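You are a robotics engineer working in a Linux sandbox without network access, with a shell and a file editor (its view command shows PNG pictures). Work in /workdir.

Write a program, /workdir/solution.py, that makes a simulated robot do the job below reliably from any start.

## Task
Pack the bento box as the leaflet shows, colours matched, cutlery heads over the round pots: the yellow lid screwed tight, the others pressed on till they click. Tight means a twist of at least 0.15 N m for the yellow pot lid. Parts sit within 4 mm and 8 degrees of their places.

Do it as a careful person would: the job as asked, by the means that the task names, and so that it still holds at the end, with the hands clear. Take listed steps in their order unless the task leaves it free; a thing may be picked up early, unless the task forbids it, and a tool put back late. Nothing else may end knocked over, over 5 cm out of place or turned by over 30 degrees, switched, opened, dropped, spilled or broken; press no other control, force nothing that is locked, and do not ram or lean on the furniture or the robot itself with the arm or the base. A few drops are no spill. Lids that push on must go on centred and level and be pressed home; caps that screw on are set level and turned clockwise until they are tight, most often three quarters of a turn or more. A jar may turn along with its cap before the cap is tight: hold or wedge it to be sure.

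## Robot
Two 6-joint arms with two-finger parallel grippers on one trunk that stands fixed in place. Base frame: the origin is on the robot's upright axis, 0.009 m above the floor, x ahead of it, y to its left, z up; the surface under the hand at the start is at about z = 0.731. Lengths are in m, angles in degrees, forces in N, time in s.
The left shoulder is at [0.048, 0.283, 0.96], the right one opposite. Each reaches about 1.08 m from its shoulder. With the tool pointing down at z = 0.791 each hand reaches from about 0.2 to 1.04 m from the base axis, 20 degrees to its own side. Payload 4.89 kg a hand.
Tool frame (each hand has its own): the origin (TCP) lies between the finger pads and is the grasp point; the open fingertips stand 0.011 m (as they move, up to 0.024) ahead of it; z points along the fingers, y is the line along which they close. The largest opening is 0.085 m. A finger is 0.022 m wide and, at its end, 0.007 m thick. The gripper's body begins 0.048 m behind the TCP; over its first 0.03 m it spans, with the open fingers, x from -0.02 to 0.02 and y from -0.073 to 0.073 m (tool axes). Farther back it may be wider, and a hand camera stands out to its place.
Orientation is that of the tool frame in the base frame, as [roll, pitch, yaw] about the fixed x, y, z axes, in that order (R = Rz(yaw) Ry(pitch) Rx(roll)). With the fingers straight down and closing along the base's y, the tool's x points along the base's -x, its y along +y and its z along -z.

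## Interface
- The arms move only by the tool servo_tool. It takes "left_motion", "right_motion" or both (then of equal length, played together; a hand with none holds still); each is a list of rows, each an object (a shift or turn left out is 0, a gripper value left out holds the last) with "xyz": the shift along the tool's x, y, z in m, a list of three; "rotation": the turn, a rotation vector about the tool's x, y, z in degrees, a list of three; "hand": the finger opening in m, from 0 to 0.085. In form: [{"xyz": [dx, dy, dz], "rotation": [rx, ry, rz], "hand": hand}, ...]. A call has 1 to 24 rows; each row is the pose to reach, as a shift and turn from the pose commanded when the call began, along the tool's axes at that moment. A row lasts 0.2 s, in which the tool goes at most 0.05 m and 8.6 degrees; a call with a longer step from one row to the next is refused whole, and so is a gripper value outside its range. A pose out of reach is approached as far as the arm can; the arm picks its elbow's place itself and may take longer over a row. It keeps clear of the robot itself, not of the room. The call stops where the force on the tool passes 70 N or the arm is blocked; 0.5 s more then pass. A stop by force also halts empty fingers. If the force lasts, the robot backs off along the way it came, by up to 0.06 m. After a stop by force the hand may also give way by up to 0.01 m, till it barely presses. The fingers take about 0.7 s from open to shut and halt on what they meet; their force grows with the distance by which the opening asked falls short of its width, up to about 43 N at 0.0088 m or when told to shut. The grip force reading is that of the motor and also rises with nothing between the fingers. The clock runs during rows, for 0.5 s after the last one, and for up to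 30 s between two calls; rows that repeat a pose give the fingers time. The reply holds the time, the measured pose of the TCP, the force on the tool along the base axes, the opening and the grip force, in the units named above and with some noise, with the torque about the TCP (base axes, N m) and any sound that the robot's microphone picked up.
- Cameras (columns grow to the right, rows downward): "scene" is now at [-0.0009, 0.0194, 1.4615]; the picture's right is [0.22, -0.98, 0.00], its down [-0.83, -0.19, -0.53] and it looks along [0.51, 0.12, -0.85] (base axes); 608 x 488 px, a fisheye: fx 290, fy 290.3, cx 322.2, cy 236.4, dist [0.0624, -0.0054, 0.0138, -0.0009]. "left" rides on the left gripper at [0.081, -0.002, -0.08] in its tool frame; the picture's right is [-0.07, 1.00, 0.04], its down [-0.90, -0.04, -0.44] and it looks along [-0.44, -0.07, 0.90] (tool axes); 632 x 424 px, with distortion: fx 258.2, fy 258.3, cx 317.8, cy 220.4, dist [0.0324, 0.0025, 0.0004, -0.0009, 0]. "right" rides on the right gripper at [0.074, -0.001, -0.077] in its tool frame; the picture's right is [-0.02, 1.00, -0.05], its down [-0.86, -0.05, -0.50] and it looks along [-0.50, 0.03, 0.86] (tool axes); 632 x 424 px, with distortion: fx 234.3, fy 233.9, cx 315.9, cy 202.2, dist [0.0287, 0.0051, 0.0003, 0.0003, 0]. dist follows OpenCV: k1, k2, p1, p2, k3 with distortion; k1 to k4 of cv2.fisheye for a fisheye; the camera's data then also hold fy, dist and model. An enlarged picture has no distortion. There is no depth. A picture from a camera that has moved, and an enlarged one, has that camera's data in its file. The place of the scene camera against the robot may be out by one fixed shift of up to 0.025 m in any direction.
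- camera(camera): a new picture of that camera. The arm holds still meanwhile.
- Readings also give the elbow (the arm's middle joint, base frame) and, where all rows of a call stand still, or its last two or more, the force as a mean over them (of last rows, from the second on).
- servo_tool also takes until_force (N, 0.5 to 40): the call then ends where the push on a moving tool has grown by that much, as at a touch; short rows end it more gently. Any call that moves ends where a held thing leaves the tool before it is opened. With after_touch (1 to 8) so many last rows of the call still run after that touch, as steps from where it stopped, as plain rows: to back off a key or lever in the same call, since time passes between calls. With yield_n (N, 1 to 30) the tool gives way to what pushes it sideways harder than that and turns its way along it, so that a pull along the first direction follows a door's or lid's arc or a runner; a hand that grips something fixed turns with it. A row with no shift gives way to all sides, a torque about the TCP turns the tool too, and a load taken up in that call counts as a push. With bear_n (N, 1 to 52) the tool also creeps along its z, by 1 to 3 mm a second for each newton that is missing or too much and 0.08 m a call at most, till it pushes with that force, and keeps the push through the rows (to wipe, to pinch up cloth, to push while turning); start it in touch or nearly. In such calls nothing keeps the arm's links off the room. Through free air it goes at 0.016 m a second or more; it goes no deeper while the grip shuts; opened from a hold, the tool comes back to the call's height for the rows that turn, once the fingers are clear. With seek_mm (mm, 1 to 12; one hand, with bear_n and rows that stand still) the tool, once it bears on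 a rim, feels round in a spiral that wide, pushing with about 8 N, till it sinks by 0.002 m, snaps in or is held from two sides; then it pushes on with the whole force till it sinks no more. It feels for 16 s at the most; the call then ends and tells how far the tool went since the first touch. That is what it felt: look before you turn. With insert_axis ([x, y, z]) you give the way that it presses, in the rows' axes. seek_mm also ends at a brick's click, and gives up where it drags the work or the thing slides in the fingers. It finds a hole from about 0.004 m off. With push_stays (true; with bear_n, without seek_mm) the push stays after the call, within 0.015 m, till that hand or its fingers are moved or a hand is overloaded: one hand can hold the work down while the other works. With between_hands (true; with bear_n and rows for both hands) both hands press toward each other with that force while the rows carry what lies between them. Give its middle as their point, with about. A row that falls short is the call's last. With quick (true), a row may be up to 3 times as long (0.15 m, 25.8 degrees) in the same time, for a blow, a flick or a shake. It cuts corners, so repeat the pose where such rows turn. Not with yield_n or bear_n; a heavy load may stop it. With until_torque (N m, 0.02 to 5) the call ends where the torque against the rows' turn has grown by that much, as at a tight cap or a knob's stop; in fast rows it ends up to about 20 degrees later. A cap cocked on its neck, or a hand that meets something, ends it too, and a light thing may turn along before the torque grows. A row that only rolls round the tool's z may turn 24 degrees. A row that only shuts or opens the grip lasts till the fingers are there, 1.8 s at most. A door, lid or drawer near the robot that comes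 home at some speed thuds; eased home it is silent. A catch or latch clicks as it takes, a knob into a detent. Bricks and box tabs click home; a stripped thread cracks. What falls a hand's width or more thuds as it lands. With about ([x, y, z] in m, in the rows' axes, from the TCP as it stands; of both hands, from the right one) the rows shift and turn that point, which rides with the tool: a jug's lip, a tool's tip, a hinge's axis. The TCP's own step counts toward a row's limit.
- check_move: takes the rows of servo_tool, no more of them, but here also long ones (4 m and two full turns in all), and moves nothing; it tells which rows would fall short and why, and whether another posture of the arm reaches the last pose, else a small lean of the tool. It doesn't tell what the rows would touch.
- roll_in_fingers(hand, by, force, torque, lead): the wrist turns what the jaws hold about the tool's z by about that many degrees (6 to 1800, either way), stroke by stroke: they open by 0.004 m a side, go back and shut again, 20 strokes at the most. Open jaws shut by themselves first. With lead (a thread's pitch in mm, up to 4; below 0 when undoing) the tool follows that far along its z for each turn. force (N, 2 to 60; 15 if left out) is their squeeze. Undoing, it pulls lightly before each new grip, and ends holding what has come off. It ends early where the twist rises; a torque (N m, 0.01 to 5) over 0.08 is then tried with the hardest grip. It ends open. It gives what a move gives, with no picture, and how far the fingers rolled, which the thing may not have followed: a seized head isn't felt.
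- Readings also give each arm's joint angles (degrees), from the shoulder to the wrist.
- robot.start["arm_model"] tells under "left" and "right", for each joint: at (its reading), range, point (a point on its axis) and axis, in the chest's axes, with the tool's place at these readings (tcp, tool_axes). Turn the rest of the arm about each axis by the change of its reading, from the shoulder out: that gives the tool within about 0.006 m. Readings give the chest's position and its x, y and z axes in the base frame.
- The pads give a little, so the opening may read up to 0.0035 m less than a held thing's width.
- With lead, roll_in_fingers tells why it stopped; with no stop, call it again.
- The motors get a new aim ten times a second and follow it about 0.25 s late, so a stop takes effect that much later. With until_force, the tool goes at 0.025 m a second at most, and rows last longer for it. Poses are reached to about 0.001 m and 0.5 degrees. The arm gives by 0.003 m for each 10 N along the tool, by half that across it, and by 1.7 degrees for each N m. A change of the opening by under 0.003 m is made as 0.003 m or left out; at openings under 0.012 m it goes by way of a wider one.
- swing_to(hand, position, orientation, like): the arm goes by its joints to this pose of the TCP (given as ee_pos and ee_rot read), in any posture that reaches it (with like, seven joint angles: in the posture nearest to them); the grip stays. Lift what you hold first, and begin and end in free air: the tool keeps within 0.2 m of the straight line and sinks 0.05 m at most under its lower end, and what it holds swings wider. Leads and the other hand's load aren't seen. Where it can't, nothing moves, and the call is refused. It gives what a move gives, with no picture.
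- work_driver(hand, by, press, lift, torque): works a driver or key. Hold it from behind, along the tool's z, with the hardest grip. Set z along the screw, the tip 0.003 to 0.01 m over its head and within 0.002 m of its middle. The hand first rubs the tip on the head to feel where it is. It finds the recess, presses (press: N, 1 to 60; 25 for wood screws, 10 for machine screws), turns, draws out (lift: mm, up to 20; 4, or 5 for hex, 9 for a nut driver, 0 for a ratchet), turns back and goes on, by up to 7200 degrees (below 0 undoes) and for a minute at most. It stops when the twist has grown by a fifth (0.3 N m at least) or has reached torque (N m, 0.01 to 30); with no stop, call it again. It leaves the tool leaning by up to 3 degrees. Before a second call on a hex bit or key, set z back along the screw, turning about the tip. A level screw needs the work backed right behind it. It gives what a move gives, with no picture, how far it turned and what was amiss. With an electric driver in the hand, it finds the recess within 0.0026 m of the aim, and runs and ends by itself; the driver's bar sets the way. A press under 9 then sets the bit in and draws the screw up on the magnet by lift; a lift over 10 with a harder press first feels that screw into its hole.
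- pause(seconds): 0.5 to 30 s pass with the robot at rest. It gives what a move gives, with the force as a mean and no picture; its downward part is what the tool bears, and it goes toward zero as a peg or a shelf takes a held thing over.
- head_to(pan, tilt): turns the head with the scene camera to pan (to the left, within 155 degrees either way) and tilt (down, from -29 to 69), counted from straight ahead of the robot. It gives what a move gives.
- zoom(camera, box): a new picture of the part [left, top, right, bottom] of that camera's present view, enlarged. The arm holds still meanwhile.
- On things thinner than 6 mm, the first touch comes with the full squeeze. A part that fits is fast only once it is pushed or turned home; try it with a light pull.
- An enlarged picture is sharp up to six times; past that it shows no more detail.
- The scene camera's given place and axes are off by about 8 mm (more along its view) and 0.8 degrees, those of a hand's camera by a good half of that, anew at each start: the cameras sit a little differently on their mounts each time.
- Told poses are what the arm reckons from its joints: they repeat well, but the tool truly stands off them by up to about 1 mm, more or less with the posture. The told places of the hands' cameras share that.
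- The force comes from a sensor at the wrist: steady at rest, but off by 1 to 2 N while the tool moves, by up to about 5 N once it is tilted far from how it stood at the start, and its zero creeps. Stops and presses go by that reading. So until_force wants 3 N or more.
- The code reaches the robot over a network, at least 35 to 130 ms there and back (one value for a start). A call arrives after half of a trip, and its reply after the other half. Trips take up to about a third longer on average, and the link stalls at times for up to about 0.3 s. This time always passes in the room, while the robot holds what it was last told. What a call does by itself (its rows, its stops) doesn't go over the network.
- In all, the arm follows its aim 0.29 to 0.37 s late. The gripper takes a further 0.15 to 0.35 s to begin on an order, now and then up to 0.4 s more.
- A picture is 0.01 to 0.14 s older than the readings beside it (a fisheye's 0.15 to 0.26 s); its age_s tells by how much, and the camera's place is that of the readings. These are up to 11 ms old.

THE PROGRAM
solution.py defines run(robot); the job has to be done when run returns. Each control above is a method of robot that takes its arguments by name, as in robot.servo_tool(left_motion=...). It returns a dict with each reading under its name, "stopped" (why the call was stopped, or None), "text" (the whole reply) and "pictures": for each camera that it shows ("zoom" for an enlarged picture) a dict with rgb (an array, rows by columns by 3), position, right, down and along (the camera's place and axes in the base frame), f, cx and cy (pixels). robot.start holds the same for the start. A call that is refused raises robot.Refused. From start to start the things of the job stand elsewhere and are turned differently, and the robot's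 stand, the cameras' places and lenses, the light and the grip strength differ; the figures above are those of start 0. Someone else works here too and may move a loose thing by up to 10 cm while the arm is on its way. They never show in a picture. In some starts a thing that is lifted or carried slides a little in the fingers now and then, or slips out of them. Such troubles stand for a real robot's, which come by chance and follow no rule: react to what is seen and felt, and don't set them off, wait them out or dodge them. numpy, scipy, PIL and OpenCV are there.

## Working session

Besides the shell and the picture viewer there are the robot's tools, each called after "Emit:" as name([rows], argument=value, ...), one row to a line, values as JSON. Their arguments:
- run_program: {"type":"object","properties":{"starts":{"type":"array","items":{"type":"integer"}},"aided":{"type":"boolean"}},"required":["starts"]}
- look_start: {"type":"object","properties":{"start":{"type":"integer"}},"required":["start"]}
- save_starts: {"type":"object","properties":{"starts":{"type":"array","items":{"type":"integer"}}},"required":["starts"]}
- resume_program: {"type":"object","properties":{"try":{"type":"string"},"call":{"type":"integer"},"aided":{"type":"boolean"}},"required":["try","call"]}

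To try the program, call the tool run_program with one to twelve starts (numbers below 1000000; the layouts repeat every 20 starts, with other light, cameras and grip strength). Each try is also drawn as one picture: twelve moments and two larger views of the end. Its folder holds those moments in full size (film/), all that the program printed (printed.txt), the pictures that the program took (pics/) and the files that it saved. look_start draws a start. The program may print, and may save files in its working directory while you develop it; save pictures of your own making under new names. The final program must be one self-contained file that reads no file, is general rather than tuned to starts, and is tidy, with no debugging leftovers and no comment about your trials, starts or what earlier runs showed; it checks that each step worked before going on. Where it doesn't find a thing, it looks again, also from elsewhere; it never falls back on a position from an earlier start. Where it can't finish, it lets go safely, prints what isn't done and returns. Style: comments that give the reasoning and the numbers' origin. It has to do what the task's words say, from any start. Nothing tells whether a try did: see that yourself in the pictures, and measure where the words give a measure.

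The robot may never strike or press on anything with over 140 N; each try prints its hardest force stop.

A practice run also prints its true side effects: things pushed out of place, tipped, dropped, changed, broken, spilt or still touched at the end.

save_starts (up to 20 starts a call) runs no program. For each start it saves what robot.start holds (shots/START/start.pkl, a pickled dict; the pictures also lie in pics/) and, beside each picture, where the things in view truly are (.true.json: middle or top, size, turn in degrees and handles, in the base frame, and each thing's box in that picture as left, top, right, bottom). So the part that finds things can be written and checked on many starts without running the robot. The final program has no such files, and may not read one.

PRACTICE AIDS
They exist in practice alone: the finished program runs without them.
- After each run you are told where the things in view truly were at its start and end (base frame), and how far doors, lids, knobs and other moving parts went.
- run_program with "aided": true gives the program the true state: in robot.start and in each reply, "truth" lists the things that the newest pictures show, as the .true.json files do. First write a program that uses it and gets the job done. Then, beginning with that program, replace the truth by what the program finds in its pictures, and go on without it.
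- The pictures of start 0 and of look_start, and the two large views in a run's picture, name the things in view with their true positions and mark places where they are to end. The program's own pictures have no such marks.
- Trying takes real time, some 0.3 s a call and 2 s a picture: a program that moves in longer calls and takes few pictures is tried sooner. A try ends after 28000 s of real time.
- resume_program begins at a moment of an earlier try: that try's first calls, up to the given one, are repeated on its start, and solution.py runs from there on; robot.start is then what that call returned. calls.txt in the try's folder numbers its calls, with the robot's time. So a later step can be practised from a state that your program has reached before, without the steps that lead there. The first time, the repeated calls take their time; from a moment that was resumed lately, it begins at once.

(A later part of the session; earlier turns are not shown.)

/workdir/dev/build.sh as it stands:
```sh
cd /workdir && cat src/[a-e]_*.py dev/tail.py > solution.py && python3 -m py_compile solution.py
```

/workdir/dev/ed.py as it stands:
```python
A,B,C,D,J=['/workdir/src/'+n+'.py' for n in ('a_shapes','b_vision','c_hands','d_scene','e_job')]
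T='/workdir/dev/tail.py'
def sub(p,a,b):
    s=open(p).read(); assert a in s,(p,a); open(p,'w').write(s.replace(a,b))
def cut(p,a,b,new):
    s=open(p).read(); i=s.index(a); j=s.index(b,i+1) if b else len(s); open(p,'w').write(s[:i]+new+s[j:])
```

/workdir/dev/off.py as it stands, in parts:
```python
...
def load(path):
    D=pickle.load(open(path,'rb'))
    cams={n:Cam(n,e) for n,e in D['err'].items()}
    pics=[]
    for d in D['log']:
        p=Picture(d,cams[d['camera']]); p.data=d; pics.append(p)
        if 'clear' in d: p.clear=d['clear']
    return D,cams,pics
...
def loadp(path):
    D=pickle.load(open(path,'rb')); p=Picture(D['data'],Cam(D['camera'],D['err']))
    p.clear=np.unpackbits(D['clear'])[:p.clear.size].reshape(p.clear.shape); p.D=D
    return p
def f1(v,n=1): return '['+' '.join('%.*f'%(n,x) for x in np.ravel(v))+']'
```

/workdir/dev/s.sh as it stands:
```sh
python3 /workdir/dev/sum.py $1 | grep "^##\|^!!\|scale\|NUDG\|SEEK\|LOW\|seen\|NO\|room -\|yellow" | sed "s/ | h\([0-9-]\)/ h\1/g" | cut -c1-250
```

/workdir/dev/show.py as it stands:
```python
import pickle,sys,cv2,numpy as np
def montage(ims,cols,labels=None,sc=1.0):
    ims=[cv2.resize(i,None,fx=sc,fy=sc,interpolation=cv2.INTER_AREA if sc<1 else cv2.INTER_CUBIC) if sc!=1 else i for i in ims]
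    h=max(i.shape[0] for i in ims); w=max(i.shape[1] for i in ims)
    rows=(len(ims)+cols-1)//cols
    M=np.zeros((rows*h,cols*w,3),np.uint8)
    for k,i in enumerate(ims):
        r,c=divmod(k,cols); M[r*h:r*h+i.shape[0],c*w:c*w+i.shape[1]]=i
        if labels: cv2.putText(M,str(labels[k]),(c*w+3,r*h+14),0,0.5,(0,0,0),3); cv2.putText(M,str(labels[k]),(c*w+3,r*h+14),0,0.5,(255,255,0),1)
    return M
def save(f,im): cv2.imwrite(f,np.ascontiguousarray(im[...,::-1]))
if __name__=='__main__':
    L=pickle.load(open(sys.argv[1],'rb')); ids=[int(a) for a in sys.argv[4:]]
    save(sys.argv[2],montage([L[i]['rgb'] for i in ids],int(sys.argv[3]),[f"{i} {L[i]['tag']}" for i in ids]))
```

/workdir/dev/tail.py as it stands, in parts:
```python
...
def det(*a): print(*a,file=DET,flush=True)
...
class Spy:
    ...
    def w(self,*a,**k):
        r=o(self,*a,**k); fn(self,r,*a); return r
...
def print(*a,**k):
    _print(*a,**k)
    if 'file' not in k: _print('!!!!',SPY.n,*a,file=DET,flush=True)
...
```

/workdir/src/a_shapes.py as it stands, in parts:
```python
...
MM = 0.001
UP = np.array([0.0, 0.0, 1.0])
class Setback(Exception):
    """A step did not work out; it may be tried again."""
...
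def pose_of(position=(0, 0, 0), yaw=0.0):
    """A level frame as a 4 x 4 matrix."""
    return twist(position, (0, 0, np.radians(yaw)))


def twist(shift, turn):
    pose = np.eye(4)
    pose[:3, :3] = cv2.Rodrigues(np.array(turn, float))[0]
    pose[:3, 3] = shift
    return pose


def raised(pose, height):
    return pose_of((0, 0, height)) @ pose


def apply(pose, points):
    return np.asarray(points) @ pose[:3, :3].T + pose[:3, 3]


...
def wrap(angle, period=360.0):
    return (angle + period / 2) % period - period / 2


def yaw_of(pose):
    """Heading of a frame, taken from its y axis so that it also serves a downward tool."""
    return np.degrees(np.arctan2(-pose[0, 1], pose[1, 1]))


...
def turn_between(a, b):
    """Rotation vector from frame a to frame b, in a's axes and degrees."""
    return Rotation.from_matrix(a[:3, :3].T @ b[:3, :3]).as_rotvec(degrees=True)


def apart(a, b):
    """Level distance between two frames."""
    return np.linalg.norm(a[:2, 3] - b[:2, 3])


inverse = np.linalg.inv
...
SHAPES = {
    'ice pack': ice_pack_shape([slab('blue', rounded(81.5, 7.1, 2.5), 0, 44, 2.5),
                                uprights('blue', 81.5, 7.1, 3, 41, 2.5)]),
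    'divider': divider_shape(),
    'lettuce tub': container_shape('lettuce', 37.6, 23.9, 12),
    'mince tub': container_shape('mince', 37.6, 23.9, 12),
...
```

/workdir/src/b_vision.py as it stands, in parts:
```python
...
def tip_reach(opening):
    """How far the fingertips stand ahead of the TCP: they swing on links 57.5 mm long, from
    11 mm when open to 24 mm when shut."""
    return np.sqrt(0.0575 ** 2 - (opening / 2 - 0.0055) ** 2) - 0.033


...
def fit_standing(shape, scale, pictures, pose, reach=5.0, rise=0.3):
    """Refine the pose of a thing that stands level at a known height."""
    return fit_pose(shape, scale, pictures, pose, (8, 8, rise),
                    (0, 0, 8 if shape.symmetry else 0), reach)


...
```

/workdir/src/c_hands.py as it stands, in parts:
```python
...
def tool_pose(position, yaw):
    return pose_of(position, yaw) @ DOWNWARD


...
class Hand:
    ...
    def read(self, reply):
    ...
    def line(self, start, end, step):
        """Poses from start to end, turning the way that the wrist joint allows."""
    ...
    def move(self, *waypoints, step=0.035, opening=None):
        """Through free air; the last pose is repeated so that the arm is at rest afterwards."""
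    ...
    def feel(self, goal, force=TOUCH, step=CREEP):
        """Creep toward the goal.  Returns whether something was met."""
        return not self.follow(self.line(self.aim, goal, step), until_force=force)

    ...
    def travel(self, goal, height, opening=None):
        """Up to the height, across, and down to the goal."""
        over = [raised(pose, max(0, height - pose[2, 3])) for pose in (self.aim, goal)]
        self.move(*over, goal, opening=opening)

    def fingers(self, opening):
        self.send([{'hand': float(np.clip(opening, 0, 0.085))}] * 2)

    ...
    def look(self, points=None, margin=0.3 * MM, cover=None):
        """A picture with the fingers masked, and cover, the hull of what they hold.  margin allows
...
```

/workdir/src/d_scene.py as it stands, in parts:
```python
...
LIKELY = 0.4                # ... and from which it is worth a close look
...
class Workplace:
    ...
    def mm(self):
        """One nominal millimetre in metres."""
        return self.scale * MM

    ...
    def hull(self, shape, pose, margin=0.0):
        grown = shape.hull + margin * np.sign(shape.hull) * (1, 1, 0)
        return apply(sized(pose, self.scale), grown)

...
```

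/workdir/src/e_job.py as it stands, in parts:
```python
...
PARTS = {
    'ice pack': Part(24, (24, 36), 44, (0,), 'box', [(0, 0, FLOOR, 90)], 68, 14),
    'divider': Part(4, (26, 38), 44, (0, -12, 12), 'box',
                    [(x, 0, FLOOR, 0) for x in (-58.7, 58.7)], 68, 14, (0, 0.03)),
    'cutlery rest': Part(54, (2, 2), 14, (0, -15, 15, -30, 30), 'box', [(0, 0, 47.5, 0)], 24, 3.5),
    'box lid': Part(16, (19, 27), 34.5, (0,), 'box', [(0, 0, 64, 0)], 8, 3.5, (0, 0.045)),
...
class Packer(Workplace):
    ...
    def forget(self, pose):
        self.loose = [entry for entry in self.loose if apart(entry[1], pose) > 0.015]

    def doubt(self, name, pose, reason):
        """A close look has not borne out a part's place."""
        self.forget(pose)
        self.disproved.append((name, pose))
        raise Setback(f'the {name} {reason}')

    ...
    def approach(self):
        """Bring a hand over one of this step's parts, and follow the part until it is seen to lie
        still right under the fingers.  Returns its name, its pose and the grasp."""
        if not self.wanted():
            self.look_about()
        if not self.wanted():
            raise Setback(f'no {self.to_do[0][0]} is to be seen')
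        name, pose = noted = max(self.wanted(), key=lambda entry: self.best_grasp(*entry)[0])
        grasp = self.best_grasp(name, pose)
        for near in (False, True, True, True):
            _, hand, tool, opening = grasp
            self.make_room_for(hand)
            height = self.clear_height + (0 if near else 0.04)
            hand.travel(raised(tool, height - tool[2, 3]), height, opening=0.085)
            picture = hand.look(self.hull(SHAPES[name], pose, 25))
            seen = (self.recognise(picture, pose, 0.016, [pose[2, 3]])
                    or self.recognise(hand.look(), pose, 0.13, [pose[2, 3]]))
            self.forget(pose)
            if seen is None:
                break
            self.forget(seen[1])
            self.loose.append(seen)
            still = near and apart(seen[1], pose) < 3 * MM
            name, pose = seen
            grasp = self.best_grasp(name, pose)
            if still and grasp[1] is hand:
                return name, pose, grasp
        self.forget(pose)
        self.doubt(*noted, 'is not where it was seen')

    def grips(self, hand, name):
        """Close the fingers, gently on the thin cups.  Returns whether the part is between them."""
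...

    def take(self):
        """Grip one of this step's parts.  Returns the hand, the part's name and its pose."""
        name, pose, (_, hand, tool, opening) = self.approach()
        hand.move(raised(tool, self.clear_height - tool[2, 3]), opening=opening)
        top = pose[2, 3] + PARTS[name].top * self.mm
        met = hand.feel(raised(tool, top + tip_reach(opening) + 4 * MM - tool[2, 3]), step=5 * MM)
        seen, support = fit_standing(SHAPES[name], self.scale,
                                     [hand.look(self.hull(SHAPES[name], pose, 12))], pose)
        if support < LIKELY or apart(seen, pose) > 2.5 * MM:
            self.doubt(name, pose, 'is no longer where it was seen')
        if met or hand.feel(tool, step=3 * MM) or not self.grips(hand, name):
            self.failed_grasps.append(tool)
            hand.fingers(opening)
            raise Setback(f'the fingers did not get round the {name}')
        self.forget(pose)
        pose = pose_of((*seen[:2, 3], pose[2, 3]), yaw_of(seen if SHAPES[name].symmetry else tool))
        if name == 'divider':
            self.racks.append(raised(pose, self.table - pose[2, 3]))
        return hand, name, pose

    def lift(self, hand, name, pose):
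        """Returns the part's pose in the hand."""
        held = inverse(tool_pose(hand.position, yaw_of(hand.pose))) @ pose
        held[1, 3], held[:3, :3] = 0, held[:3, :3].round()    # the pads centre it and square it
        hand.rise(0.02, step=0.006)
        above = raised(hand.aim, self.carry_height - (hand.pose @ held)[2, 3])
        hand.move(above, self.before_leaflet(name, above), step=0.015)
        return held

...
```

```bash
cd /workdir && cat > dev/two.py <<'EOF'
import re as R,os
exec(open('/workdir/dev/off.py').read())
from multiprocessing import Pool
TN={'spoon':'travel spoon','fork':'travel fork','green lid':'green tub lid','brown lid':'brown tub lid','red lid':'red pot lid','yellow lid':'yellow pot lid','box lid':'bento lid'}
jobs=[]
for d in sorted(glob.glob('/workdir/runs/%s_start*'%sys.argv[1])):
    last=None
    for l in open(d+'/detail.txt'):
        m=R.match(r'\s*(\d+) search',l)
        if m: last=int(m[1])
        m=R.match(r'== approach (.*) \[(.*?)\] (\S+)',l)
        if m: name,pose=m[1],pose_of(np.array(m[2].split(),float)/1000,float(m[3]))
        m=R.match(r'\s*(\d+) fit take [a-z ]+ (\S+)',l)
        if m: jobs.append((d,last,int(m[1]),name,pose,float(m[2])))
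def work(j):
    d,a,b,name,pose,s1=j; P=[loadp(d+'/dbg/%03d.pkl'%n) for n in (a,b)]; s=P[0].D['fits'][0][1]
    po,su=fit_standing(SHAPES[name],s,P,pose,rise=5)
    return name,d[14:]+':%d'%b,s1,su,1000*(po-pose)[2,3],1000*apart(po,pose)
if __name__=='__main__':
    Rs=Pool(2).map(work,jobs)
    for name in SHAPES:
        r=[x for x in Rs if x[0]==name and x[2]>0.4]; a=np.array([x[2:] for x in r])
        print('%-13s'%name,len(r),'sup',f1(np.percentile(a[:,1],(0,10,50)),2),'dz',f1(np.percentile(a[:,2],(0,10,50,90,100))),'dxy',f1(np.percentile(a[:,3],(50,90,100))),[(x[1],round(x[4],1)) for x in r if abs(x[4])>2.5][:4])
    print([(x[1],'%.2f %.2f %.1f %.1f'%x[2:]) for x in Rs if x[2]<=0.4])
EOF
python3 dev/two.py '0[23][2681]' 2>&1 | sed 's/np.float64//g'
```

```text
ice pack      36 sup [0.66 0.79 0.90] dz [-1.6 -1.1 -0.2 0.6 5.3] dxy [0.2 0.5 2.3] [('022_start29:51', (5.3)), ('022_start29:87', (3.7))]
divider       65 sup [0.45 0.96 1.00] dz [-5.7 -1.9 -1.1 -0.6 4.1] dxy [0.2 0.5 5.0] [('022_start1:128', (-5.7)), ('031_start44:108', (-4.9)), ('032_start68:107', (4.1)), ('032_start68:241', (3.9))]
lettuce tub   30 sup [0.91 0.97 0.99] dz [-1.3 -0.6 -0.4 0.0 0.3] dxy [0.1 0.2 0.3] []
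mince tub     29 sup [0.90 0.97 0.99] dz [-1.5 -0.9 -0.4 -0.0 0.1] dxy [0.1 0.2 0.2] []
salsa pot     29 sup [0.88 0.90 0.95] dz [-1.5 -0.9 -0.6 -0.1 0.0] dxy [0.2 0.3 0.4] []
dressing pot  29 sup [0.87 0.90 0.93] dz [-1.5 -1.3 -1.0 -0.3 -0.1] dxy [0.3 0.4 0.4] []
green lid     28 sup [0.94 0.99 1.00] dz [-1.9 -1.6 -0.8 -0.3 0.1] dxy [0.3 0.5 0.6] []
brown lid     29 sup [0.95 0.96 0.99] dz [-2.5 -1.5 -0.7 -0.3 0.4] dxy [0.2 0.5 0.8] []
red lid       30 sup [0.85 0.94 1.00] dz [-2.3 -1.7 -0.8 0.0 0.5] dxy [0.4 0.6 0.9] []
yellow lid    30 sup [0.96 0.99 1.00] dz [-2.0 -1.5 -0.8 -0.1 0.1] dxy [0.3 0.6 0.8] []
cutlery rest  33 sup [0.82 0.88 0.95] dz [-0.9 -0.7 0.0 3.9 5.2] dxy [0.2 0.2 0.4] [('022_start29:494', (4.6)), ('022_start29:523', (5.2)), ('022_start29:552', (5.1)), ('022_start29:581', (5.2))]
spoon         32 sup [0.72 0.93 0.97] dz [-1.2 -0.8 -0.2 0.5 1.2] dxy [0.2 0.9 2.8] []
fork          26 sup [0.80 0.89 0.94] dz [-1.5 -1.1 -0.6 -0.1 0.8] dxy [0.2 0.5 0.7] []
box lid       26 sup [0.90 0.93 0.98] dz [-1.5 -0.8 -0.1 0.7 1.1] dxy [0.1 0.2 0.4] []
[('022_start6:462', '0.04 0.45 -1.1 0.4'), ('026_start25:144', '0.11 0.51 -0.9 0.2'), ('026_start49:157', '0.00 0.47 -0.6 0.1'), ('028_start42:346', '0.22 0.58 -0.3 0.0'), ('031_start122:231', '0.10 0.52 -0.4 0.1'), ('031_start69:318', '0.00 0.48 0.0 0.2'), ('032_start103:151', '0.00 0.52 -0.4 0.1'), ('032_start44:59', '0.18 0.51 0.2 0.0')]
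```

```bash
cd /workdir && python3 - <<'EOF'
exec(open('/workdir/dev/ed.py').read())
sub(J,"Returns its name, its pose and the grasp.\"\"\"","Returns its name, its pose, the grasp and the picture.\"\"\"")
sub(J,"                return name, pose, grasp\n","                return name, pose, grasp, picture\n")
cut(J,"    def take(self):","    def lift(self",'''    def take(self):
        """Grip one of this step's parts.  Returns the hand, the part's name and its pose."""
        name, pose, (_, hand, tool, opening), high_view = self.approach()
        shape, top = SHAPES[name], pose[2, 3] + PARTS[name].top * self.mm
        hand.move(raised(tool, self.clear_height - tool[2, 3]), opening=opening)
        met = hand.feel(raised(tool, top + tip_reach(opening) + 4 * MM - tool[2, 3]), step=5 * MM)
        low_view = hand.look(self.hull(shape, pose, 12))
        seen, support = fit_standing(shape, self.scale, [low_view], pose, rise=0)
        if support < LIKELY or apart(seen, pose) > 4 * MM:
            self.doubt(name, pose, 'is no longer where it was seen')
        # A part that has fallen may stand on something; two views give its level within 2 mm.
        level = fit_standing(shape, self.scale, [high_view, low_view], seen, rise=5)[0]
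        if abs(level - seen)[2, 3] > 3 * MM:
            seen = level
        tool = pose_of((seen - pose)[:3, 3]) @ tool
        if met or hand.feel(tool, step=3 * MM) or not self.grips(hand, name):
            self.failed_grasps.append(tool)
            hand.fingers(opening)
            raise Setback(f'the fingers did not get round the {name}')
        self.forget(pose)
        pose = pose_of(seen[:3, 3], yaw_of(seen if shape.symmetry else tool))
        if name == 'divider':
            self.racks.append(raised(pose, self.table - pose[2, 3]))
        return hand, name, pose

''')
EOF
sh dev/build.sh; cat dev/check.py
```

```text
# true end state of aided runs, in the box's frame (nominal mm off the place)
import sys,glob,pickle,re,numpy as np
PL={'ice pack':(0,0),'lettuce tub':(-59,43),'mince tub':(-59,-43),'salsa pot':(59,43),'dressing pot':(59,-43),'green tub lid':(-59,43),'brown tub lid':(-59,-43),'red pot lid':(59,43),'yellow pot lid':(59,-43),'cutlery rest':(0,0),'travel fork':(0,14),'travel spoon':(0,-14),'bento lid':(0,0),'divider':(58.7,0)}
rows={}
for d in sorted(glob.glob('/workdir/runs/%s_start*'%sys.argv[1])):
    fs=sorted(glob.glob(d+'/dbg/*.pkl'))
    st=sorted(glob.glob(d+'/state/*.pkl'),key=lambda f:int(f.split('/')[-1][:-4]))
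    if not st: continue
    S=pickle.load(open(st[-1],'rb'))['d']; s=S['scale']
    T=None
    for f in fs[::-1][:12]:
        t=pickle.load(open(f,'rb')).get('truth')
        if t and len(t)>=15: T=t; break
    if not T: print(d,'no truth'); continue
    by={t['name']:t for t in T}; b=by['bento box']
    yaw=np.arctan2(-S['box'][0,1],S['box'][1,1]); R=np.array([[np.cos(yaw),np.sin(yaw),0],[-np.sin(yaw),np.cos(yaw),0],[0,0,1]])
    out=[]
    for t in T:
        if t['name'] in PL:
            p=R@(np.array(t['centre'])-b['centre'])*1000; q=np.array(PL[t['name']])*s
            if t['name']=='divider': q=q*np.sign(p[0])
            rows.setdefault(t['name'],[]).append((d[14:],*(p[:2]-q),p[2]/s,t['tilt']))
for n,r in rows.items():
    a=np.array([x[1:] for x in r],float); m=np.median(a,0)
    print('%-15s n %d median %s'%(n,len(r),m.round(1)),'mad',np.median(abs(a-m),0).round(1))
    for x,v in zip(r,a):
        if np.hypot(*v[:2])<60 and (np.hypot(*v[:2])>2.8 or abs(v[2]-m[2])>1.3 or v[3]>1): print('      ',x[0],v.round(1))
```

Emit:
run_program(starts=[10,11,12,13,14])

```text
start 10: the program ran to its end; ended at 972 s after 548 calls; force stops 0; side effects: none; picture: runs/033_start10/film.png
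truly, at the start (base frame, m): bento box middle [0.481, 0.038, 0.787], turned -84.0 degrees; ice pack middle [0.326, 0.045, 0.772], turned -4.0 degrees; divider middle [0.509, -0.191, 0.777], turned 118.0 degrees; divider middle [0.543, -0.173, 0.777], turned 118.0 degrees; lettuce tub middle [0.637, -0.342, 0.769], turned -44.0 degrees; mince tub middle [0.264, -0.214, 0.769], turned -111.0 degrees; salsa pot middle [0.509, -0.462, 0.769], turned -159.0 degrees; dressing pot middle [0.324, -0.104, 0.769], turned -84.0 degrees; travel fork middle [0.361, 0.534, 0.753], turned 11.0 degrees; travel spoon middle [0.273, 0.128, 0.753], turned -99.0 degrees; cutlery rest middle [0.419, 0.305, 0.756], turned -58.0 degrees; green tub lid middle [0.537, -0.366, 0.754], turned -100.0 degrees; brown tub lid middle [0.383, -0.479, 0.754], turned -12.0 degrees; red pot lid middle [0.399, -0.304, 0.754], turned -135.0 degrees; yellow pot lid middle [0.354, -0.181, 0.754], turned -108.0 degrees; bento lid middle [0.614, 0.366, 0.768], turned 56.0 degrees
truly, at the end (base frame, m): bento box middle [0.483, 0.038, 0.787], turned -84.0 degrees; divider middle [0.489, -0.025, 0.776], turned 97.0 degrees; divider middle [0.477, 0.1, 0.776], turned 95.0 degrees; lettuce tub middle [0.522, 0.106, 0.773], turned -84.0 degrees; travel fork middle [0.498, 0.039, 0.813], turned -85.0 degrees; cutlery rest middle [0.483, 0.038, 0.807], turned -84.0 degrees; green tub lid middle [0.522, 0.106, 0.791], turned 96.0 degrees; red pot lid middle [0.536, -0.019, 0.791], turned -129.0 degrees; yellow pot lid middle [0.444, -0.029, 0.791], turned 11.0 degrees; bento lid middle [0.483, 0.038, 0.836], turned -84.0 degrees; divider rack middle [0.526, -0.182, 0.758], turned -62.0 degrees
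left: [] calls 548 cpu 53

start 11: the program ran to its end; ended at 868 s after 462 calls; force stops 0; side effects: none; picture: runs/033_start11/film.png
truly, at the start (base frame, m): bento box middle [0.571, 0.138, 0.783], turned 8.0 degrees; ice pack middle [0.347, 0.139, 0.768], turned -155.0 degrees; divider middle [0.573, -0.13, 0.774], turned 88.0 degrees; divider middle [0.613, -0.12, 0.774], turned 87.0 degrees; lettuce tub middle [0.511, -0.238, 0.765], turned 147.0 degrees; mince tub middle [0.382, -0.059, 0.765], turned 88.0 degrees; salsa pot middle [0.389, -0.35, 0.765], turned -16.0 degrees; dressing pot middle [0.661, -0.042, 0.765], turned -9.0 degrees; travel fork middle [0.278, 0.462, 0.749], turned -93.0 degrees; travel spoon middle [0.326, 0.314, 0.749], turned 99.0 degrees; cutlery rest middle [0.412, 0.426, 0.752], turned -88.0 degrees; green tub lid middle [0.359, -0.184, 0.75], turned 109.0 degrees; brown tub lid middle [0.492, -0.106, 0.75], turned 75.0 degrees; red pot lid middle [0.692, -0.205, 0.75], turned 78.0 degrees; yellow pot lid middle [0.464, -0.385, 0.75], turned -92.0 degrees; bento lid middle [0.589, 0.409, 0.764], turned -90.0 degrees
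truly, at the end (base frame, m): bento box middle [0.571, 0.14, 0.783], turned 8.0 degrees; ice pack middle [0.571, 0.141, 0.772], turned -172.0 degrees; divider middle [0.509, 0.131, 0.772], turned 9.0 degrees; divider middle [0.634, 0.149, 0.772], turned 7.0 degrees; dressing pot middle [0.642, 0.104, 0.769], turned -92.0 degrees; travel fork middle [0.278, 0.462, 0.749], turned -93.0 degrees; travel spoon middle [0.326, 0.314, 0.749], turned 99.0 degrees; cutlery rest middle [0.57, 0.139, 0.804], turned 8.0 degrees; green tub lid middle [0.502, 0.176, 0.787], turned -172.0 degrees; brown tub lid middle [0.515, 0.085, 0.787], turned 8.0 degrees; red pot lid middle [0.627, 0.195, 0.787], turned -4.0 degrees; yellow pot lid middle [0.642, 0.104, 0.787], turned 34.0 degrees; bento lid middle [0.589, 0.409, 0.764], turned -90.0 degrees; divider rack middle [0.593, -0.119, 0.754], turned -92.0 degrees
the ice pack is no longer where it was seen; trying again
k.py", line 54, in _answer
Refused: row 1 steps farther than a row can; nothing moved

left: [['spoon', 'fork'], ['box lid']] calls 461 cpu 81

start 12: the program ran to its end; ended at 1003 s after 575 calls; force stops 0; side effects: none; picture: runs/033_start12/film.png
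truly, at the start (base frame, m): bento box middle [0.62, 0.082, 0.77], turned 18.0 degrees; ice pack middle [0.41, -0.021, 0.755], turned 13.0 degrees; divider middle [0.502, -0.219, 0.76], turned 141.0 degrees; divider middle [0.526, -0.189, 0.76], turned 141.0 degrees; lettuce tub middle [0.649, -0.153, 0.751], turned -82.0 degrees; mince tub middle [0.564, -0.105, 0.751], turned 48.0 degrees; salsa pot middle [0.731, -0.116, 0.751], turned -93.0 degrees; dressing pot middle [0.72, -0.032, 0.751], turned 43.0 degrees; travel fork middle [0.393, 0.192, 0.736], turned -85.0 degrees; travel spoon middle [0.342, 0.445, 0.736], turned 97.0 degrees; cutlery rest middle [0.469, 0.326, 0.738], turned -74.0 degrees; green tub lid middle [0.794, -0.189, 0.737], turned -148.0 degrees; brown tub lid middle [0.823, -0.364, 0.737], turned 2.0 degrees; red pot lid middle [0.609, -0.481, 0.737], turned 117.0 degrees; yellow pot lid middle [0.648, -0.257, 0.737], turned -103.0 degrees; bento lid middle [0.627, 0.4, 0.75], turned 99.0 degrees
truly, at the end (base frame, m): bento box middle [0.62, 0.082, 0.77], turned 19.0 degrees; ice pack middle [0.62, 0.081, 0.759], turned 19.0 degrees; lettuce tub middle [0.545, 0.105, 0.756], turned 19.0 degrees; mince tub middle [0.574, 0.018, 0.756], turned 19.0 degrees; salsa pot middle [0.666, 0.145, 0.756], turned -164.0 degrees; dressing pot middle [0.696, 0.058, 0.756], turned 32.0 degrees; cutlery rest middle [0.619, 0.081, 0.79], turned 19.0 degrees; green tub lid middle [0.545, 0.105, 0.774], turned -162.0 degrees; brown tub lid middle [0.574, 0.018, 0.774], turned 18.0 degrees; yellow pot lid middle [0.696, 0.058, 0.774], turned -75.0 degrees; bento lid middle [0.62, 0.082, 0.819], turned -161.0 degrees; divider rack middle [0.514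, -0.204, 0.741], turned -39.0 degrees
the salsa pot slipped in the fingers; trying again
the brown lid slipped in the fingers; trying again
left: [] calls 575 cpu 49

start 13: the program ran to its end; ended at 1065 s after 562 calls; force stops 0; side effects: none; picture: runs/033_start13/film.png
truly, at the start (base frame, m): bento box middle [0.647, 0.074, 0.777], turned -65.0 degrees; ice pack middle [0.472, 0.232, 0.764], turned 10.0 degrees; divider middle [0.653, -0.121, 0.764], turned 75.0 degrees; divider middle [0.709, -0.117, 0.769], turned 74.0 degrees; lettuce tub middle [0.49, -0.274, 0.761], turned 54.0 degrees; mince tub middle [0.775, 0.118, 0.761], turned 90.0 degrees; salsa pot middle [0.513, -0.169, 0.761], turned 82.0 degrees; dressing pot middle [0.777, -0.119, 0.761], turned -56.0 degrees; travel fork middle [0.662, 0.24, 0.747], turned -3.0 degrees; travel spoon middle [0.465, 0.477, 0.747], turned 79.0 degrees; cutlery rest middle [0.522, 0.39, 0.75], turned -94.0 degrees; green tub lid middle [0.513, -0.348, 0.748], turned 23.0 degrees; brown tub lid middle [0.704, -0.287, 0.748], turned 105.0 degrees; red pot lid middle [0.469, 0.024, 0.748], turned 120.0 degrees; yellow pot lid middle [0.625, -0.411, 0.748], turned 12.0 degrees; bento lid middle [0.725, 0.428, 0.76], turned 57.0 degrees
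truly, at the end (base frame, m): bento box middle [0.65, 0.075, 0.777], turned -65.0 degrees; ice pack middle [0.651, 0.076, 0.768], turned 115.0 degrees; divider middle [0.627, 0.126, 0.768], turned -65.0 degrees; mince tub middle [0.589, 0.109, 0.765], turned -65.0 degrees; dressing pot middle [0.637, 0.007, 0.765], turned 18.0 degrees; travel fork middle [0.664, 0.08, 0.801], turned -65.0 degrees; travel spoon middle [0.639, 0.068, 0.801], turned -65.0 degrees; cutlery rest middle [0.651, 0.075, 0.795], turned -65.0 degrees; red pot lid middle [0.711, 0.042, 0.781], turned 145.0 degrees; bento lid middle [0.65, 0.075, 0.821], turned -65.0 degrees
the mince tub is not where it was seen; trying again
the mince tub is not where it was seen; trying again
the fingers did not get round the fork; trying again
the fingers did not get round the fork; trying again
left: [] calls 562 cpu 109

start 14: the program ran to its end; ended at 925 s after 517 calls; force stops 0; side effects: none; picture: runs/033_start14/film.png
truly, at the start (base frame, m): bento box middle [0.587, 0.004, 0.766], turned -8.0 degrees; ice pack middle [0.397, -0.012, 0.752], turned -176.0 degrees; divider middle [0.529, 0.179, 0.757], turned -169.0 degrees; divider middle [0.507, 0.226, 0.752], turned -169.0 degrees; lettuce tub middle [0.644, -0.168, 0.75], turned 60.0 degrees; mince tub middle [0.382, -0.204, 0.75], turned -103.0 degrees; salsa pot middle [0.606, -0.264, 0.75], turned -141.0 degrees; dressing pot middle [0.754, -0.341, 0.75], turned 151.0 degrees; travel fork middle [0.369, 0.324, 0.736], turned 91.0 degrees; travel spoon middle [0.402, 0.131, 0.736], turned 40.0 degrees; cutlery rest middle [0.446, 0.334, 0.738], turned -95.0 degrees; green tub lid middle [0.427, -0.483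, 0.737], turned 113.0 degrees; brown tub lid middle [0.516, -0.302, 0.737], turned 40.0 degrees; red pot lid middle [0.367, -0.345, 0.737], turned 16.0 degrees; yellow pot lid middle [0.589, -0.352, 0.737], turned 15.0 degrees; bento lid middle [0.638, 0.416, 0.749], turned -78.0 degrees
truly, at the end (base frame, m): bento box middle [0.588, 0.003, 0.766], turned -8.0 degrees; divider middle [0.534, 0.011, 0.756], turned 171.0 degrees; divider middle [0.644, -0.005, 0.756], turned 173.0 degrees; lettuce tub middle [0.538, 0.052, 0.753], turned -8.0 degrees; travel spoon middle [0.586, -0.01, 0.789], turned -8.0 degrees; cutlery rest middle [0.588, 0.003, 0.784], turned -8.0 degrees; bento lid middle [0.588, 0.003, 0.81], turned -8.0 degrees; divider rack middle [0.525, 0.196, 0.74], turned 11.0 degrees
left: [] calls 517 cpu 50
```

```bash
cd /workdir && sh dev/s.sh 033; tail -32 runs/033_start11/detail.txt | cut -c1-220 | grep -v "^ *[~^]*$"
```

```text
## 033_start10
scale 1.0681 table 0.7475  15
   56 ice pack room 4.3 | held 0.66/0.70 seen [0.3 0.6 3.5] tilt 0.3 | [0.3 -0.4 -0.0] | LOW 72 fit box_is_there box 0.50 | insp 0.74 0.1 -0.5
   281 yellow lid room 28.2 | held 1.00/1.00 | [0.1 -0.5 -5.4] h5.2 h3.9 h2.5 h1.2 h0.3 | T0.24ok | insp 1.00 1.4 0.0
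   418 cutlery rest room 13.4 | held 0.79/0.98 seen [2.4 0.1 -1.8] tilt 0.3 | [-0.5 0.7 -2.2] | insp 0.89 1.9 0.1
   443 fork room 125.3 | held 0.92/0.92 | NUDGES 3 [1.7 0.1 -2.6] | insp 0.84 -0.2 0.0
   505 box lid room 86.0 | held 0.62/0.77 | NUDGES 4 False off [-1.3 -0.1 -6.6] | held 0.40/0.74 seen [0.2 0.1 3.9] tilt 0.2 | [-0.1 0.2 -2.4] h3.5 | snap['30'] | insp 0.75 1.0 0.6
!!!! 548 left: [] calls 548 cpu 53
## 033_start11
scale 1.0784 table 0.7439  15
   58 ice pack room 32.9 | LOW 61 fit take ice pack 0.23
!!!! 61 the ice pack is no longer where it was seen; trying again
   100 divider room 16.6 | held 1.00/1.00 | [-0.1 0.0 -0.4] | LOW 116 fit box_is_there box 0.56 | insp 1.00 -1.2 0.2
   128 divider room 30.6 | held 0.95/1.00 | [-0.5 0.2 -0.6] | LOW 144 fit box_is_there box 0.69 | insp 0.96 -0.7 0.2
   295 yellow lid room 97.1 | held 1.00/1.00 | [0.3 -0.1 -4.4] h4.5 h3.1 h1.9 h0.3 h0.4 | T0.24ok | insp 1.00 -0.7 -1.6
!!!! 461 k.py", line 54, in _answer
!!!! 461 left: [['spoon', 'fork'], ['box lid']] calls 461 cpu 81
## 033_start12
scale 1.0757 table 0.7299  15
   86 divider room 6.8 | held 0.97/0.97 | NUDGES 4 False off [-0.6 -0.8 -44.5] | held 0.98/0.98 | [-0.0 0.0 0.8] | insp 1.00 -1.6 0.0
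!!!! 167 the salsa pot slipped in the fingers; trying again
   223 dressing pot room 19.5 | LOW 226 fit take dressing pot 0.57 | held 0.74/0.79 | [-0.5 -0.5 1.1] | insp 1.00 -0.6 0.3
   310 yellow lid room 68.3 | held 1.00/1.00 | [-0.1 -0.0 -5.2] h5.3 h4.2 h2.7 h1.6 h0.4 | T0.24ok | insp 1.00 -0.4 -2.1
!!!! 388 the brown lid slipped in the fingers; trying again
   465 cutlery rest room -1.7 | held 0.97/0.98 | [-0.1 -0.1 -1.1] | insp 0.95 -0.0 -0.6
!!!! 575 left: [] calls 575 cpu 49
## 033_start13
scale 0.9528 table 0.7427  15
!!!! 215 the mince tub is not where it was seen; trying again
!!!! 222 the mince tub is not where it was seen; trying again
   231 mince tub room 6.5 | held 0.95/0.96 seen [-0.7 -0.0 -1.8] tilt 0.3 | [-0.0 0.0 0.7] | insp 0.92 -0.5 0.5
   259 red lid room 42.5 | held 0.98/0.98 | NUDGES 1 [-0.7 0.6 -1.7] h1.2 | snap['30'] | insp 1.00 0.6 0.1
   297 yellow lid room 50.8 | held 1.00/1.00 seen [-0.1 0.3 2.9] tilt 0.3 | [-0.0 -0.0 -4.8] h4.5 h3.1 h2.1 h1.0 h0.5 | T0.24ok | insp 1.00 1.0 -0.5
   487 fork room -9.1
!!!! 491 the fingers did not get round the fork; trying again
   497 fork room -9.1
!!!! 501 the fingers did not get round the fork; trying again
   507 fork room -9.1 | held 0.89/0.89 | [0.3 0.3 -1.1] | insp 0.87 1.3 -0.2
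!!!! 562 left: [] calls 562 cpu 109
## 033_start14
scale 0.9507 table 0.7313  15
   166 salsa pot room 20.5 | held 0.86/0.89 | [0.1 -0.2 0.9] | LOW 180 fit box_is_there box 0.64 | insp 1.00 0.1 0.4
   244 red lid room 50.8 | held 1.00/1.00 seen [-0.1 0.0 1.6] tilt 0.1 | [-0.4 -0.2 -0.1] h1.2 | snap['30'] | insp 1.00 -0.0 -0.5
   279 yellow lid room 23.4 | held 1.00/1.00 | [-0.1 -0.1 -3.4] h3.2 h2.0 h1.1 h0.3 | T0.24ok | insp 1.00 0.0 -0.3
   434 spoon room 28.7 | held 0.83/1.00 seen [-2.8 -0.7 1.7] tilt 0.1 | [-0.3 -0.1 0.5] | insp 0.96 -1.8 0.3
!!!! 517 left: [] calls 517 cpu 50
  File "solution.py", line 1652, in w
    r=o(self,*a,**k); fn(self,r,*a); return r
  File "solution.py", line 1551, in pack_one
    hand, name, pose = self.take()
  File "solution.py", line 1289, in take
    if met or hand.feel(tool, step=3 * MM) or not self.grips(hand, name):
  File "solution.py", line 751, in feel
    return not self.follow(self.line(self.aim, goal, step), until_force=force)
  File "solution.py", line 721, in follow
    self.send(rows, **options)
  File "solution.py", line 708, in send
    self.read(self.robot.servo_tool(**{f'{self.side}_motion': rows}, **options))
  File "solution.py", line 1599, in call
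    rep=getattr(s.r,name)(**kw); s.n+=1
Refused: row 1 steps farther than a row can; nothing moved
!!!! 461 k.py", line 54, in _answer
Refused: row 1 steps farther than a row can; nothing moved
!!!! 461 left: [['spoon', 'fork'], ['box lid']] calls 461 cpu 81
```

```bash
cd /workdir && grep -E "^ *(45[3-9]|46[01]) |== approach (fork|spoon)" runs/033_start11/detail.txt | cut -c1-420; python3 -c "
import pickle
S=pickle.load(open('shots/0/start.pkl','rb')); import pprint; pprint.pprint(S['arm_model']['left'],width=200,compact=True)"
```

```text
    453 fit inspect cutlery rest 0.91 d [0.3 -0.6 0.0] [0.0 0.0 0.1] at [571.8 139.6 795.1] 8.3
454 l move<travel<approach 16  p [280.1 478.9 905.3] [-179.9 0.1 -94.7] F [-0.6 -0.3 -0.5] T [0.02 -0.10 0.02] w 85.1/0 
    455 search fork [0.95 0.93 0.87 0.18 0.10 0.00] [277.9 462.7 743.8] -93.0
    455 search spoon [0.74 0.70 0.68 0.36 0.17 0.00] [277.9 463.5 743.4] -93.0
456 l move<travel<approach 5  p [278.5 486.2 865.5] [-179.9 0.1 -93.1] F [-0.8 -0.6 -0.9] T [0.08 -0.11 0.03] w 85.1/0 
    457 search fork [0.95 0.95 0.91 0.26 0.18 0.09] [277.9 462.1 743.9] -93.0
    457 search spoon [0.76 0.76 0.51 0.28 0.12 0.00] [277.9 462.3 743.8] -93.0
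== approach fork [277.9 462.1 743.9] -93.0 merit 8.1 room 153.5
458 l move<take 2  p [279.9 485.9 865.1] [-179.9 0.1 -93.1] F [-0.9 -0.5 -0.5] T [0.05 -0.13 0.02] w 24.7/0 
459 l feel<take 17 {'until_force': 4.0} p [279.5 486.0 844.9] [-179.9 0.1 -93.1] F [-0.8 -0.7 -0.6] T [0.07 -0.11 0.04] w 24.7/0 left hand out of reach, approached as far as the arm can: row 5 (row 5: the arm would meet the robot's body; short by 0.004 m and 0.0 degrees)
    460 fit take fork 0.97 d [0.1 -0.2 0.0] [0.0 0.0 0.1] at [277.8 462.0 743.9] -93.0
    457 fit take fork 0.91 d [-0.0 0.1 -1.0] [0.0 0.0 -0.0] at [277.9 462.0 742.9] -93.0
461 l feel<take 24 {'until_force': 4.0} p [279.5 486.0 844.8] [-179.8 0.2 -93.1] F [-0.6 -0.4 -0.7] T [0.05 -0.09 0.04] w 24.7/0 left hand out of reach, approached as far as the arm can: row 2 (row 2: the arm would meet the robot's body; short by 0.006 m and 0.0 degrees)
{'at': [5.0, 6.83, 0.0, 94.46, 101.26, 89.98, 4.98],
 'axis': [[0.0, 0.0, -1.0], [0.0872, 0.9962, 0.0], [0.0, 0.0, 0.0], [0.0872, 0.9962, 0.0], [-0.0872, -0.9962, 0.0], [0.9962, -0.0872, -0.0005], [0.0005, 0.0003, 1.0]],
 'point': [[0.06, 0.42, 0.0], [0.048, 0.2825, 0.0], [0.048, 0.2825, 0.0], [0.1097, 0.4086, 0.422], [0.4927, 0.3751, 0.3453], [0.4816, 0.2486, 0.3453], [0.5812, 0.2399, 0.2452]],
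 'range': [[-170.0, 170.0], [-95.0, 112.0], [0.0, 0.0], [2.0, 164.0], [-66.0, 273.0], [-170.0, 170.0], [-175.0, 175.0]],
 'slides': [False, False, False, False, False, False, False],
 'tcp': [0.5811, 0.2398, 0.1032],
 'tool_axes': [[-1.0, 0.0004, 0.0005], [0.0004, 1.0, -0.0003], [-0.0005, -0.0003, -1.0]]}
```

```bash
cd /workdir && ls runs/033_start11/state; cat > dev/x4.py <<'EOF'
h=w.hands[0]
def chk(goal):
    poses=h.line(h.aim,goal,0.05); poses=poses[::-3][::-1][-20:]
    rows=[{'xyz':apply(inverse(h.aim),p[:3,3]).tolist(),'rotation':turn_between(h.aim,p).tolist()} for p in poses]
    return w.robot.check_move(left_motion=rows)
def goal(r,b,z,yaw,lean):
    d=np.array([np.cos(np.radians(b)),np.sin(np.radians(b)),0])
    p=np.r_[h.shoulder,z]+r*d
    return twist(p,np.radians(lean)*np.cross(UP,d))@tool_pose((0,0,0),yaw)
h.travel(tool_pose((0.42,0.42,0.88),0),0.9)
r=chk(goal(0.2,10,0.77,0,0)); det({k:v for k,v in r.items() if k!='pictures'})
r=chk(goal(0.3,10,0.77,0,0)); det({k:v for k,v in r.items() if k!='pictures'})
ok=lambda g:'short by' not in chk(g)['text']
for b in (15,-35):
  for z in (0.77,0.9):
    for lean in (0,12,24):
        out=[]
        for yaw in (-120,-60,0,60,120,180):
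            lo,hi=0.12,0.32
            for _ in range(5):
                m=(lo+hi)/2
                if ok(goal(m,b,z,yaw+b,lean)): hi=m
                else: lo=m
            out.append(hi*1000)
        det('b',b,'z',z,'lean',lean,f1(out,0))
EOF
echo '{"state":"/workdir/runs/033_start11/state/453.pkl","exec":"/workdir/dev/x4.py"}' > dev/cfg.json
```

```text
124.pkl
152.pkl
178.pkl
204.pkl
230.pkl
256.pkl
291.pkl
358.pkl
393.pkl
427.pkl
453.pkl
54.pkl
95.pkl
```

Emit:
resume_program(try="033_start11", call=453, aided=true)

```text
start 11: the program ran to its end; ended at 889 s after 365 calls; force stops 0; side effects: none; picture: runs/034_start11/film.png
truly, at the start (base frame, m): bento box middle [0.571, 0.138, 0.783], turned 8.0 degrees; ice pack middle [0.347, 0.139, 0.768], turned -155.0 degrees; divider middle [0.573, -0.13, 0.774], turned 88.0 degrees; divider middle [0.613, -0.12, 0.774], turned 87.0 degrees; lettuce tub middle [0.511, -0.238, 0.765], turned 147.0 degrees; mince tub middle [0.382, -0.059, 0.765], turned 88.0 degrees; salsa pot middle [0.389, -0.35, 0.765], turned -16.0 degrees; dressing pot middle [0.661, -0.042, 0.765], turned -9.0 degrees; travel fork middle [0.278, 0.462, 0.749], turned -93.0 degrees; travel spoon middle [0.326, 0.314, 0.749], turned 99.0 degrees; cutlery rest middle [0.412, 0.426, 0.752], turned -88.0 degrees; green tub lid middle [0.359, -0.184, 0.75], turned 109.0 degrees; brown tub lid middle [0.492, -0.106, 0.75], turned 75.0 degrees; red pot lid middle [0.692, -0.205, 0.75], turned 78.0 degrees; yellow pot lid middle [0.464, -0.385, 0.75], turned -92.0 degrees; bento lid middle [0.589, 0.409, 0.764], turned -90.0 degrees
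truly, at the end (base frame, m): bento box middle [0.571, 0.14, 0.783], turned 8.0 degrees; ice pack middle [0.571, 0.141, 0.772], turned -172.0 degrees; divider middle [0.509, 0.131, 0.772], turned 9.0 degrees; divider middle [0.634, 0.149, 0.772], turned 7.0 degrees; salsa pot middle [0.627, 0.195, 0.769], turned -98.0 degrees; dressing pot middle [0.642, 0.104, 0.769], turned -92.0 degrees; travel fork middle [0.278, 0.462, 0.749], turned -93.0 degrees; travel spoon middle [0.326, 0.314, 0.749], turned 99.0 degrees; cutlery rest middle [0.57, 0.139, 0.804], turned 8.0 degrees; green tub lid middle [0.502, 0.176, 0.787], turned -172.0 degrees; brown tub lid middle [0.515, 0.085, 0.787], turned 8.0 degrees; red pot lid middle [0.627, 0.195, 0.787], turned -4.0 degrees; yellow pot lid middle [0.642, 0.104, 0.787], turned 34.0 degrees; bento lid middle [0.589, 0.409, 0.764], turned -90.0 degrees; divider rack middle [0.593, -0.119, 0.754], turned -92.0 degrees
left: [['spoon', 'fork'], ['box lid']] calls 818 cpu 2
```

```bash
cd /workdir && cut -c1-700 runs/034*/detail.txt | tail -22
```

```text
455 l move<travel 12  p [419.3 420.1 880.9] [-180.0 0.0 -179.9] F [-0.7 -0.5 0.0] T [0.07 -0.09 0.03] w 85.1/0 
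{'stopped': None, 'text': "left hand would fall short: row 2 (row 2: the arm would meet the robot's body; short by 0.074 m and 0.0 degrees; another posture of the arm reaches the last pose)", 'left hand would fall short': "row 2 (row 2: the arm would meet the robot's body; short by 0.074 m and 0.0 degrees; another posture of the arm reaches the last pose)", 'truth': [{'name': 'bento box', 'centre': [0.571, 0.14, 0.783], 'size': [0.245, 0.187, 0.078], 'yaw': 8.0, 'tilt': 0, 'foot_top_z': [0.744, 0.822]}, {'name': 'ice pack', 'centre': [0.571, 0.141, 0.772], 'size': [0.026, 0.177, 0.047], 'yaw': -172.0, 'tilt': 0, 'foot_top_z': [0.749, 0.796]}, {'name': 'divider', 'centre': [0.509, 0.131, 0.77
{'stopped': None, 'text': 'every row is in reach', 'every row is in reach': '', 'truth': [{'name': 'bento box', 'centre': [0.571, 0.14, 0.783], 'size': [0.245, 0.187, 0.078], 'yaw': 8.0, 'tilt': 0, 'foot_top_z': [0.744, 0.822]}, {'name': 'ice pack', 'centre': [0.571, 0.141, 0.772], 'size': [0.026, 0.177, 0.047], 'yaw': -172.0, 'tilt': 0, 'foot_top_z': [0.749, 0.796]}, {'name': 'divider', 'centre': [0.509, 0.131, 0.772], 'size': [0.109, 0.004, 0.047], 'yaw': 9.0, 'tilt': 0, 'foot_top_z': [0.749, 0.796]}, {'name': 'divider', 'centre': [0.634, 0.149, 0.772], 'size': [0.109, 0.004, 0.047], 'yaw': 7.0, 'tilt': 0, 'foot_top_z': [0.749, 0.796]}, {'name': 'lettuce tub', 'centre': [0.502, 0.176, 0.76
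b 15 z 0.77 lean 0 [276 276 276 276 276 320]
b 15 z 0.77 lean 12 [220 220 220 220 220 320]
b 15 z 0.77 lean 24 [170 170 170 170 170 320]
b 15 z 0.9 lean 0 [195 214 195 214 214 320]
b 15 z 0.9 lean 12 [157 189 170 182 189 320]
b 15 z 0.9 lean 24 [164 164 151 151 164 320]
b -35 z 0.77 lean 0 [276 276 276 276 276 276]
b -35 z 0.77 lean 12 [220 220 220 220 220 220]
b -35 z 0.77 lean 24 [170 195 176 170 195 182]
b -35 z 0.9 lean 0 [195 214 195 220 214 195]
b -35 z 0.9 lean 12 [157 189 170 182 189 170]
b -35 z 0.9 lean 24 [164 164 151 151 164 151]
818 l move<travel<park 8  p [449.9 419.5 1049.6] [-180.0 0.0 -179.9] F [-0.6 -0.3 -1.2] T [0.04 -0.09 0.05] w 85.1/0 
!!!! 818 left: [['spoon', 'fork'], ['box lid']] calls 818 cpu 2
```

```bash
cd /workdir && cat > dev/x4.py <<'EOF'
h=w.hands[0]
def chk(goal):
    n=8; y0,y1=yaw_of(h.aim),yaw_of(goal)
    poses=[tool_pose(h.aim[:3,3]+t*(goal-h.aim)[:3,3],y0+t*wrap(y1-y0)) for t in np.arange(1,n+1)/n]
    rows=[{'xyz':apply(inverse(h.aim),p[:3,3]).tolist(),'rotation':turn_between(h.aim,p).tolist()} for p in poses]
    return w.robot.check_move(left_motion=rows)
def goal(r,b,z,yaw,lean=0):
    d=np.array([np.cos(np.radians(b)),np.sin(np.radians(b)),0])
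    p=np.r_[h.shoulder,z]+r*d
    return twist(p,np.radians(lean)*np.cross(UP,d))@tool_pose((0,0,0),yaw)
h.travel(tool_pose((0.36,0.42,0.92),0),0.92)
rep=w.robot.pause(seconds=0.5); j=np.array(rep['left_joint angles']); det(j)
for yaw,d7 in ((0,0),(180,-180),(180,180),(90,90),(-90,-90),(90,-90),(-90,90)):
    like=j+(0,15,0,-25,-190,-180,d7)
    try:
        rep=w.robot.swing_to(hand='left',position=[0.36,0.42,0.92],orientation=[180,0,yaw],like=like.tolist()); h.read(rep); h.aim=h.pose
        det(yaw,d7,rep['text'][:100],rep['left_joint angles'],rep['clock'])
        if rep['left_joint angles'][5]<0: break
    except w.robot.Refused as e: det(yaw,d7,'refused',e)
ok=lambda g:'short by' not in chk(g)['text']
for b in (15,):
  for z in (0.76,0.9):
        out=[]
        for yaw in (-120,-60,60,120,180):
            lo,hi=0.12,0.32
            for _ in range(5):
                m=(lo+hi)/2
                if ok(goal(m,b,z,yaw+b)): hi=m
                else: lo=m
            out.append(hi*1000)
        det('b',b,'z',z,f1(out,0))
w.park=lambda h:0
EOF
```

```text
(no output)
```

Emit:
resume_program(try="033_start11", call=453)

```text
start 11: the program ran to its end; ended at 871 s after 54 calls; force stops 0; side effects: none; picture: runs/035_start11/film.png
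truly, at the start (base frame, m): bento box middle [0.571, 0.138, 0.783], turned 8.0 degrees; ice pack middle [0.347, 0.139, 0.768], turned -155.0 degrees; divider middle [0.573, -0.13, 0.774], turned 88.0 degrees; divider middle [0.613, -0.12, 0.774], turned 87.0 degrees; lettuce tub middle [0.511, -0.238, 0.765], turned 147.0 degrees; mince tub middle [0.382, -0.059, 0.765], turned 88.0 degrees; salsa pot middle [0.389, -0.35, 0.765], turned -16.0 degrees; dressing pot middle [0.661, -0.042, 0.765], turned -9.0 degrees; travel fork middle [0.278, 0.462, 0.749], turned -93.0 degrees; travel spoon middle [0.326, 0.314, 0.749], turned 99.0 degrees; cutlery rest middle [0.412, 0.426, 0.752], turned -88.0 degrees; green tub lid middle [0.359, -0.184, 0.75], turned 109.0 degrees; brown tub lid middle [0.492, -0.106, 0.75], turned 75.0 degrees; red pot lid middle [0.692, -0.205, 0.75], turned 78.0 degrees; yellow pot lid middle [0.464, -0.385, 0.75], turned -92.0 degrees; bento lid middle [0.589, 0.409, 0.764], turned -90.0 degrees
truly, at the end (base frame, m): bento box middle [0.571, 0.14, 0.783], turned 8.0 degrees; ice pack middle [0.571, 0.141, 0.772], turned -172.0 degrees; divider middle [0.634, 0.149, 0.772], turned 7.0 degrees; salsa pot middle [0.627, 0.195, 0.769], turned -98.0 degrees; dressing pot middle [0.642, 0.104, 0.769], turned -92.0 degrees; travel spoon middle [0.326, 0.314, 0.749], turned 99.0 degrees; cutlery rest middle [0.57, 0.139, 0.804], turned 8.0 degrees; green tub lid middle [0.502, 0.176, 0.787], turned -172.0 degrees; brown tub lid middle [0.515, 0.085, 0.787], turned 8.0 degrees; red pot lid middle [0.627, 0.195, 0.787], turned -4.0 degrees; yellow pot lid middle [0.642, 0.104, 0.787], turned 34.0 degrees; bento lid middle [0.589, 0.409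, 0.764], turned -90.0 degrees; divider rack middle [0.593, -0.119, 0.754], turned -92.0 degrees
left: [['spoon', 'fork'], ['box lid']] calls 507 cpu 1
```

```bash
cd /workdir && cut -c1-400 runs/035*/detail.txt | tail -22
```

```text
455 l move<travel 13  p [360.0 419.9 920.3] [179.9 0.1 -180.0] F [-0.5 -0.9 -0.8] T [0.12 -0.07 0.03] w 85.1/0 
[-26.4 -24.8   0.  142.7 118.   90.1 -26.4]
0 0 clock: 867.2
left_ee_pos: [0.3593, 0.4199, 0.9196]
left_ee_rot: [-179.8, -0.1, 0.2]
left_wrist_force [-26.5, 5.9, 0.0, 118.4, -55.6, -90.1, -26.3] 867.2
b 15 z 0.76 [189 189 189 189 189]
b 15 z 0.9 [189 208 214 208 189]
!!!! 507 left: [['spoon', 'fork'], ['box lid']] calls 507 cpu 1
```

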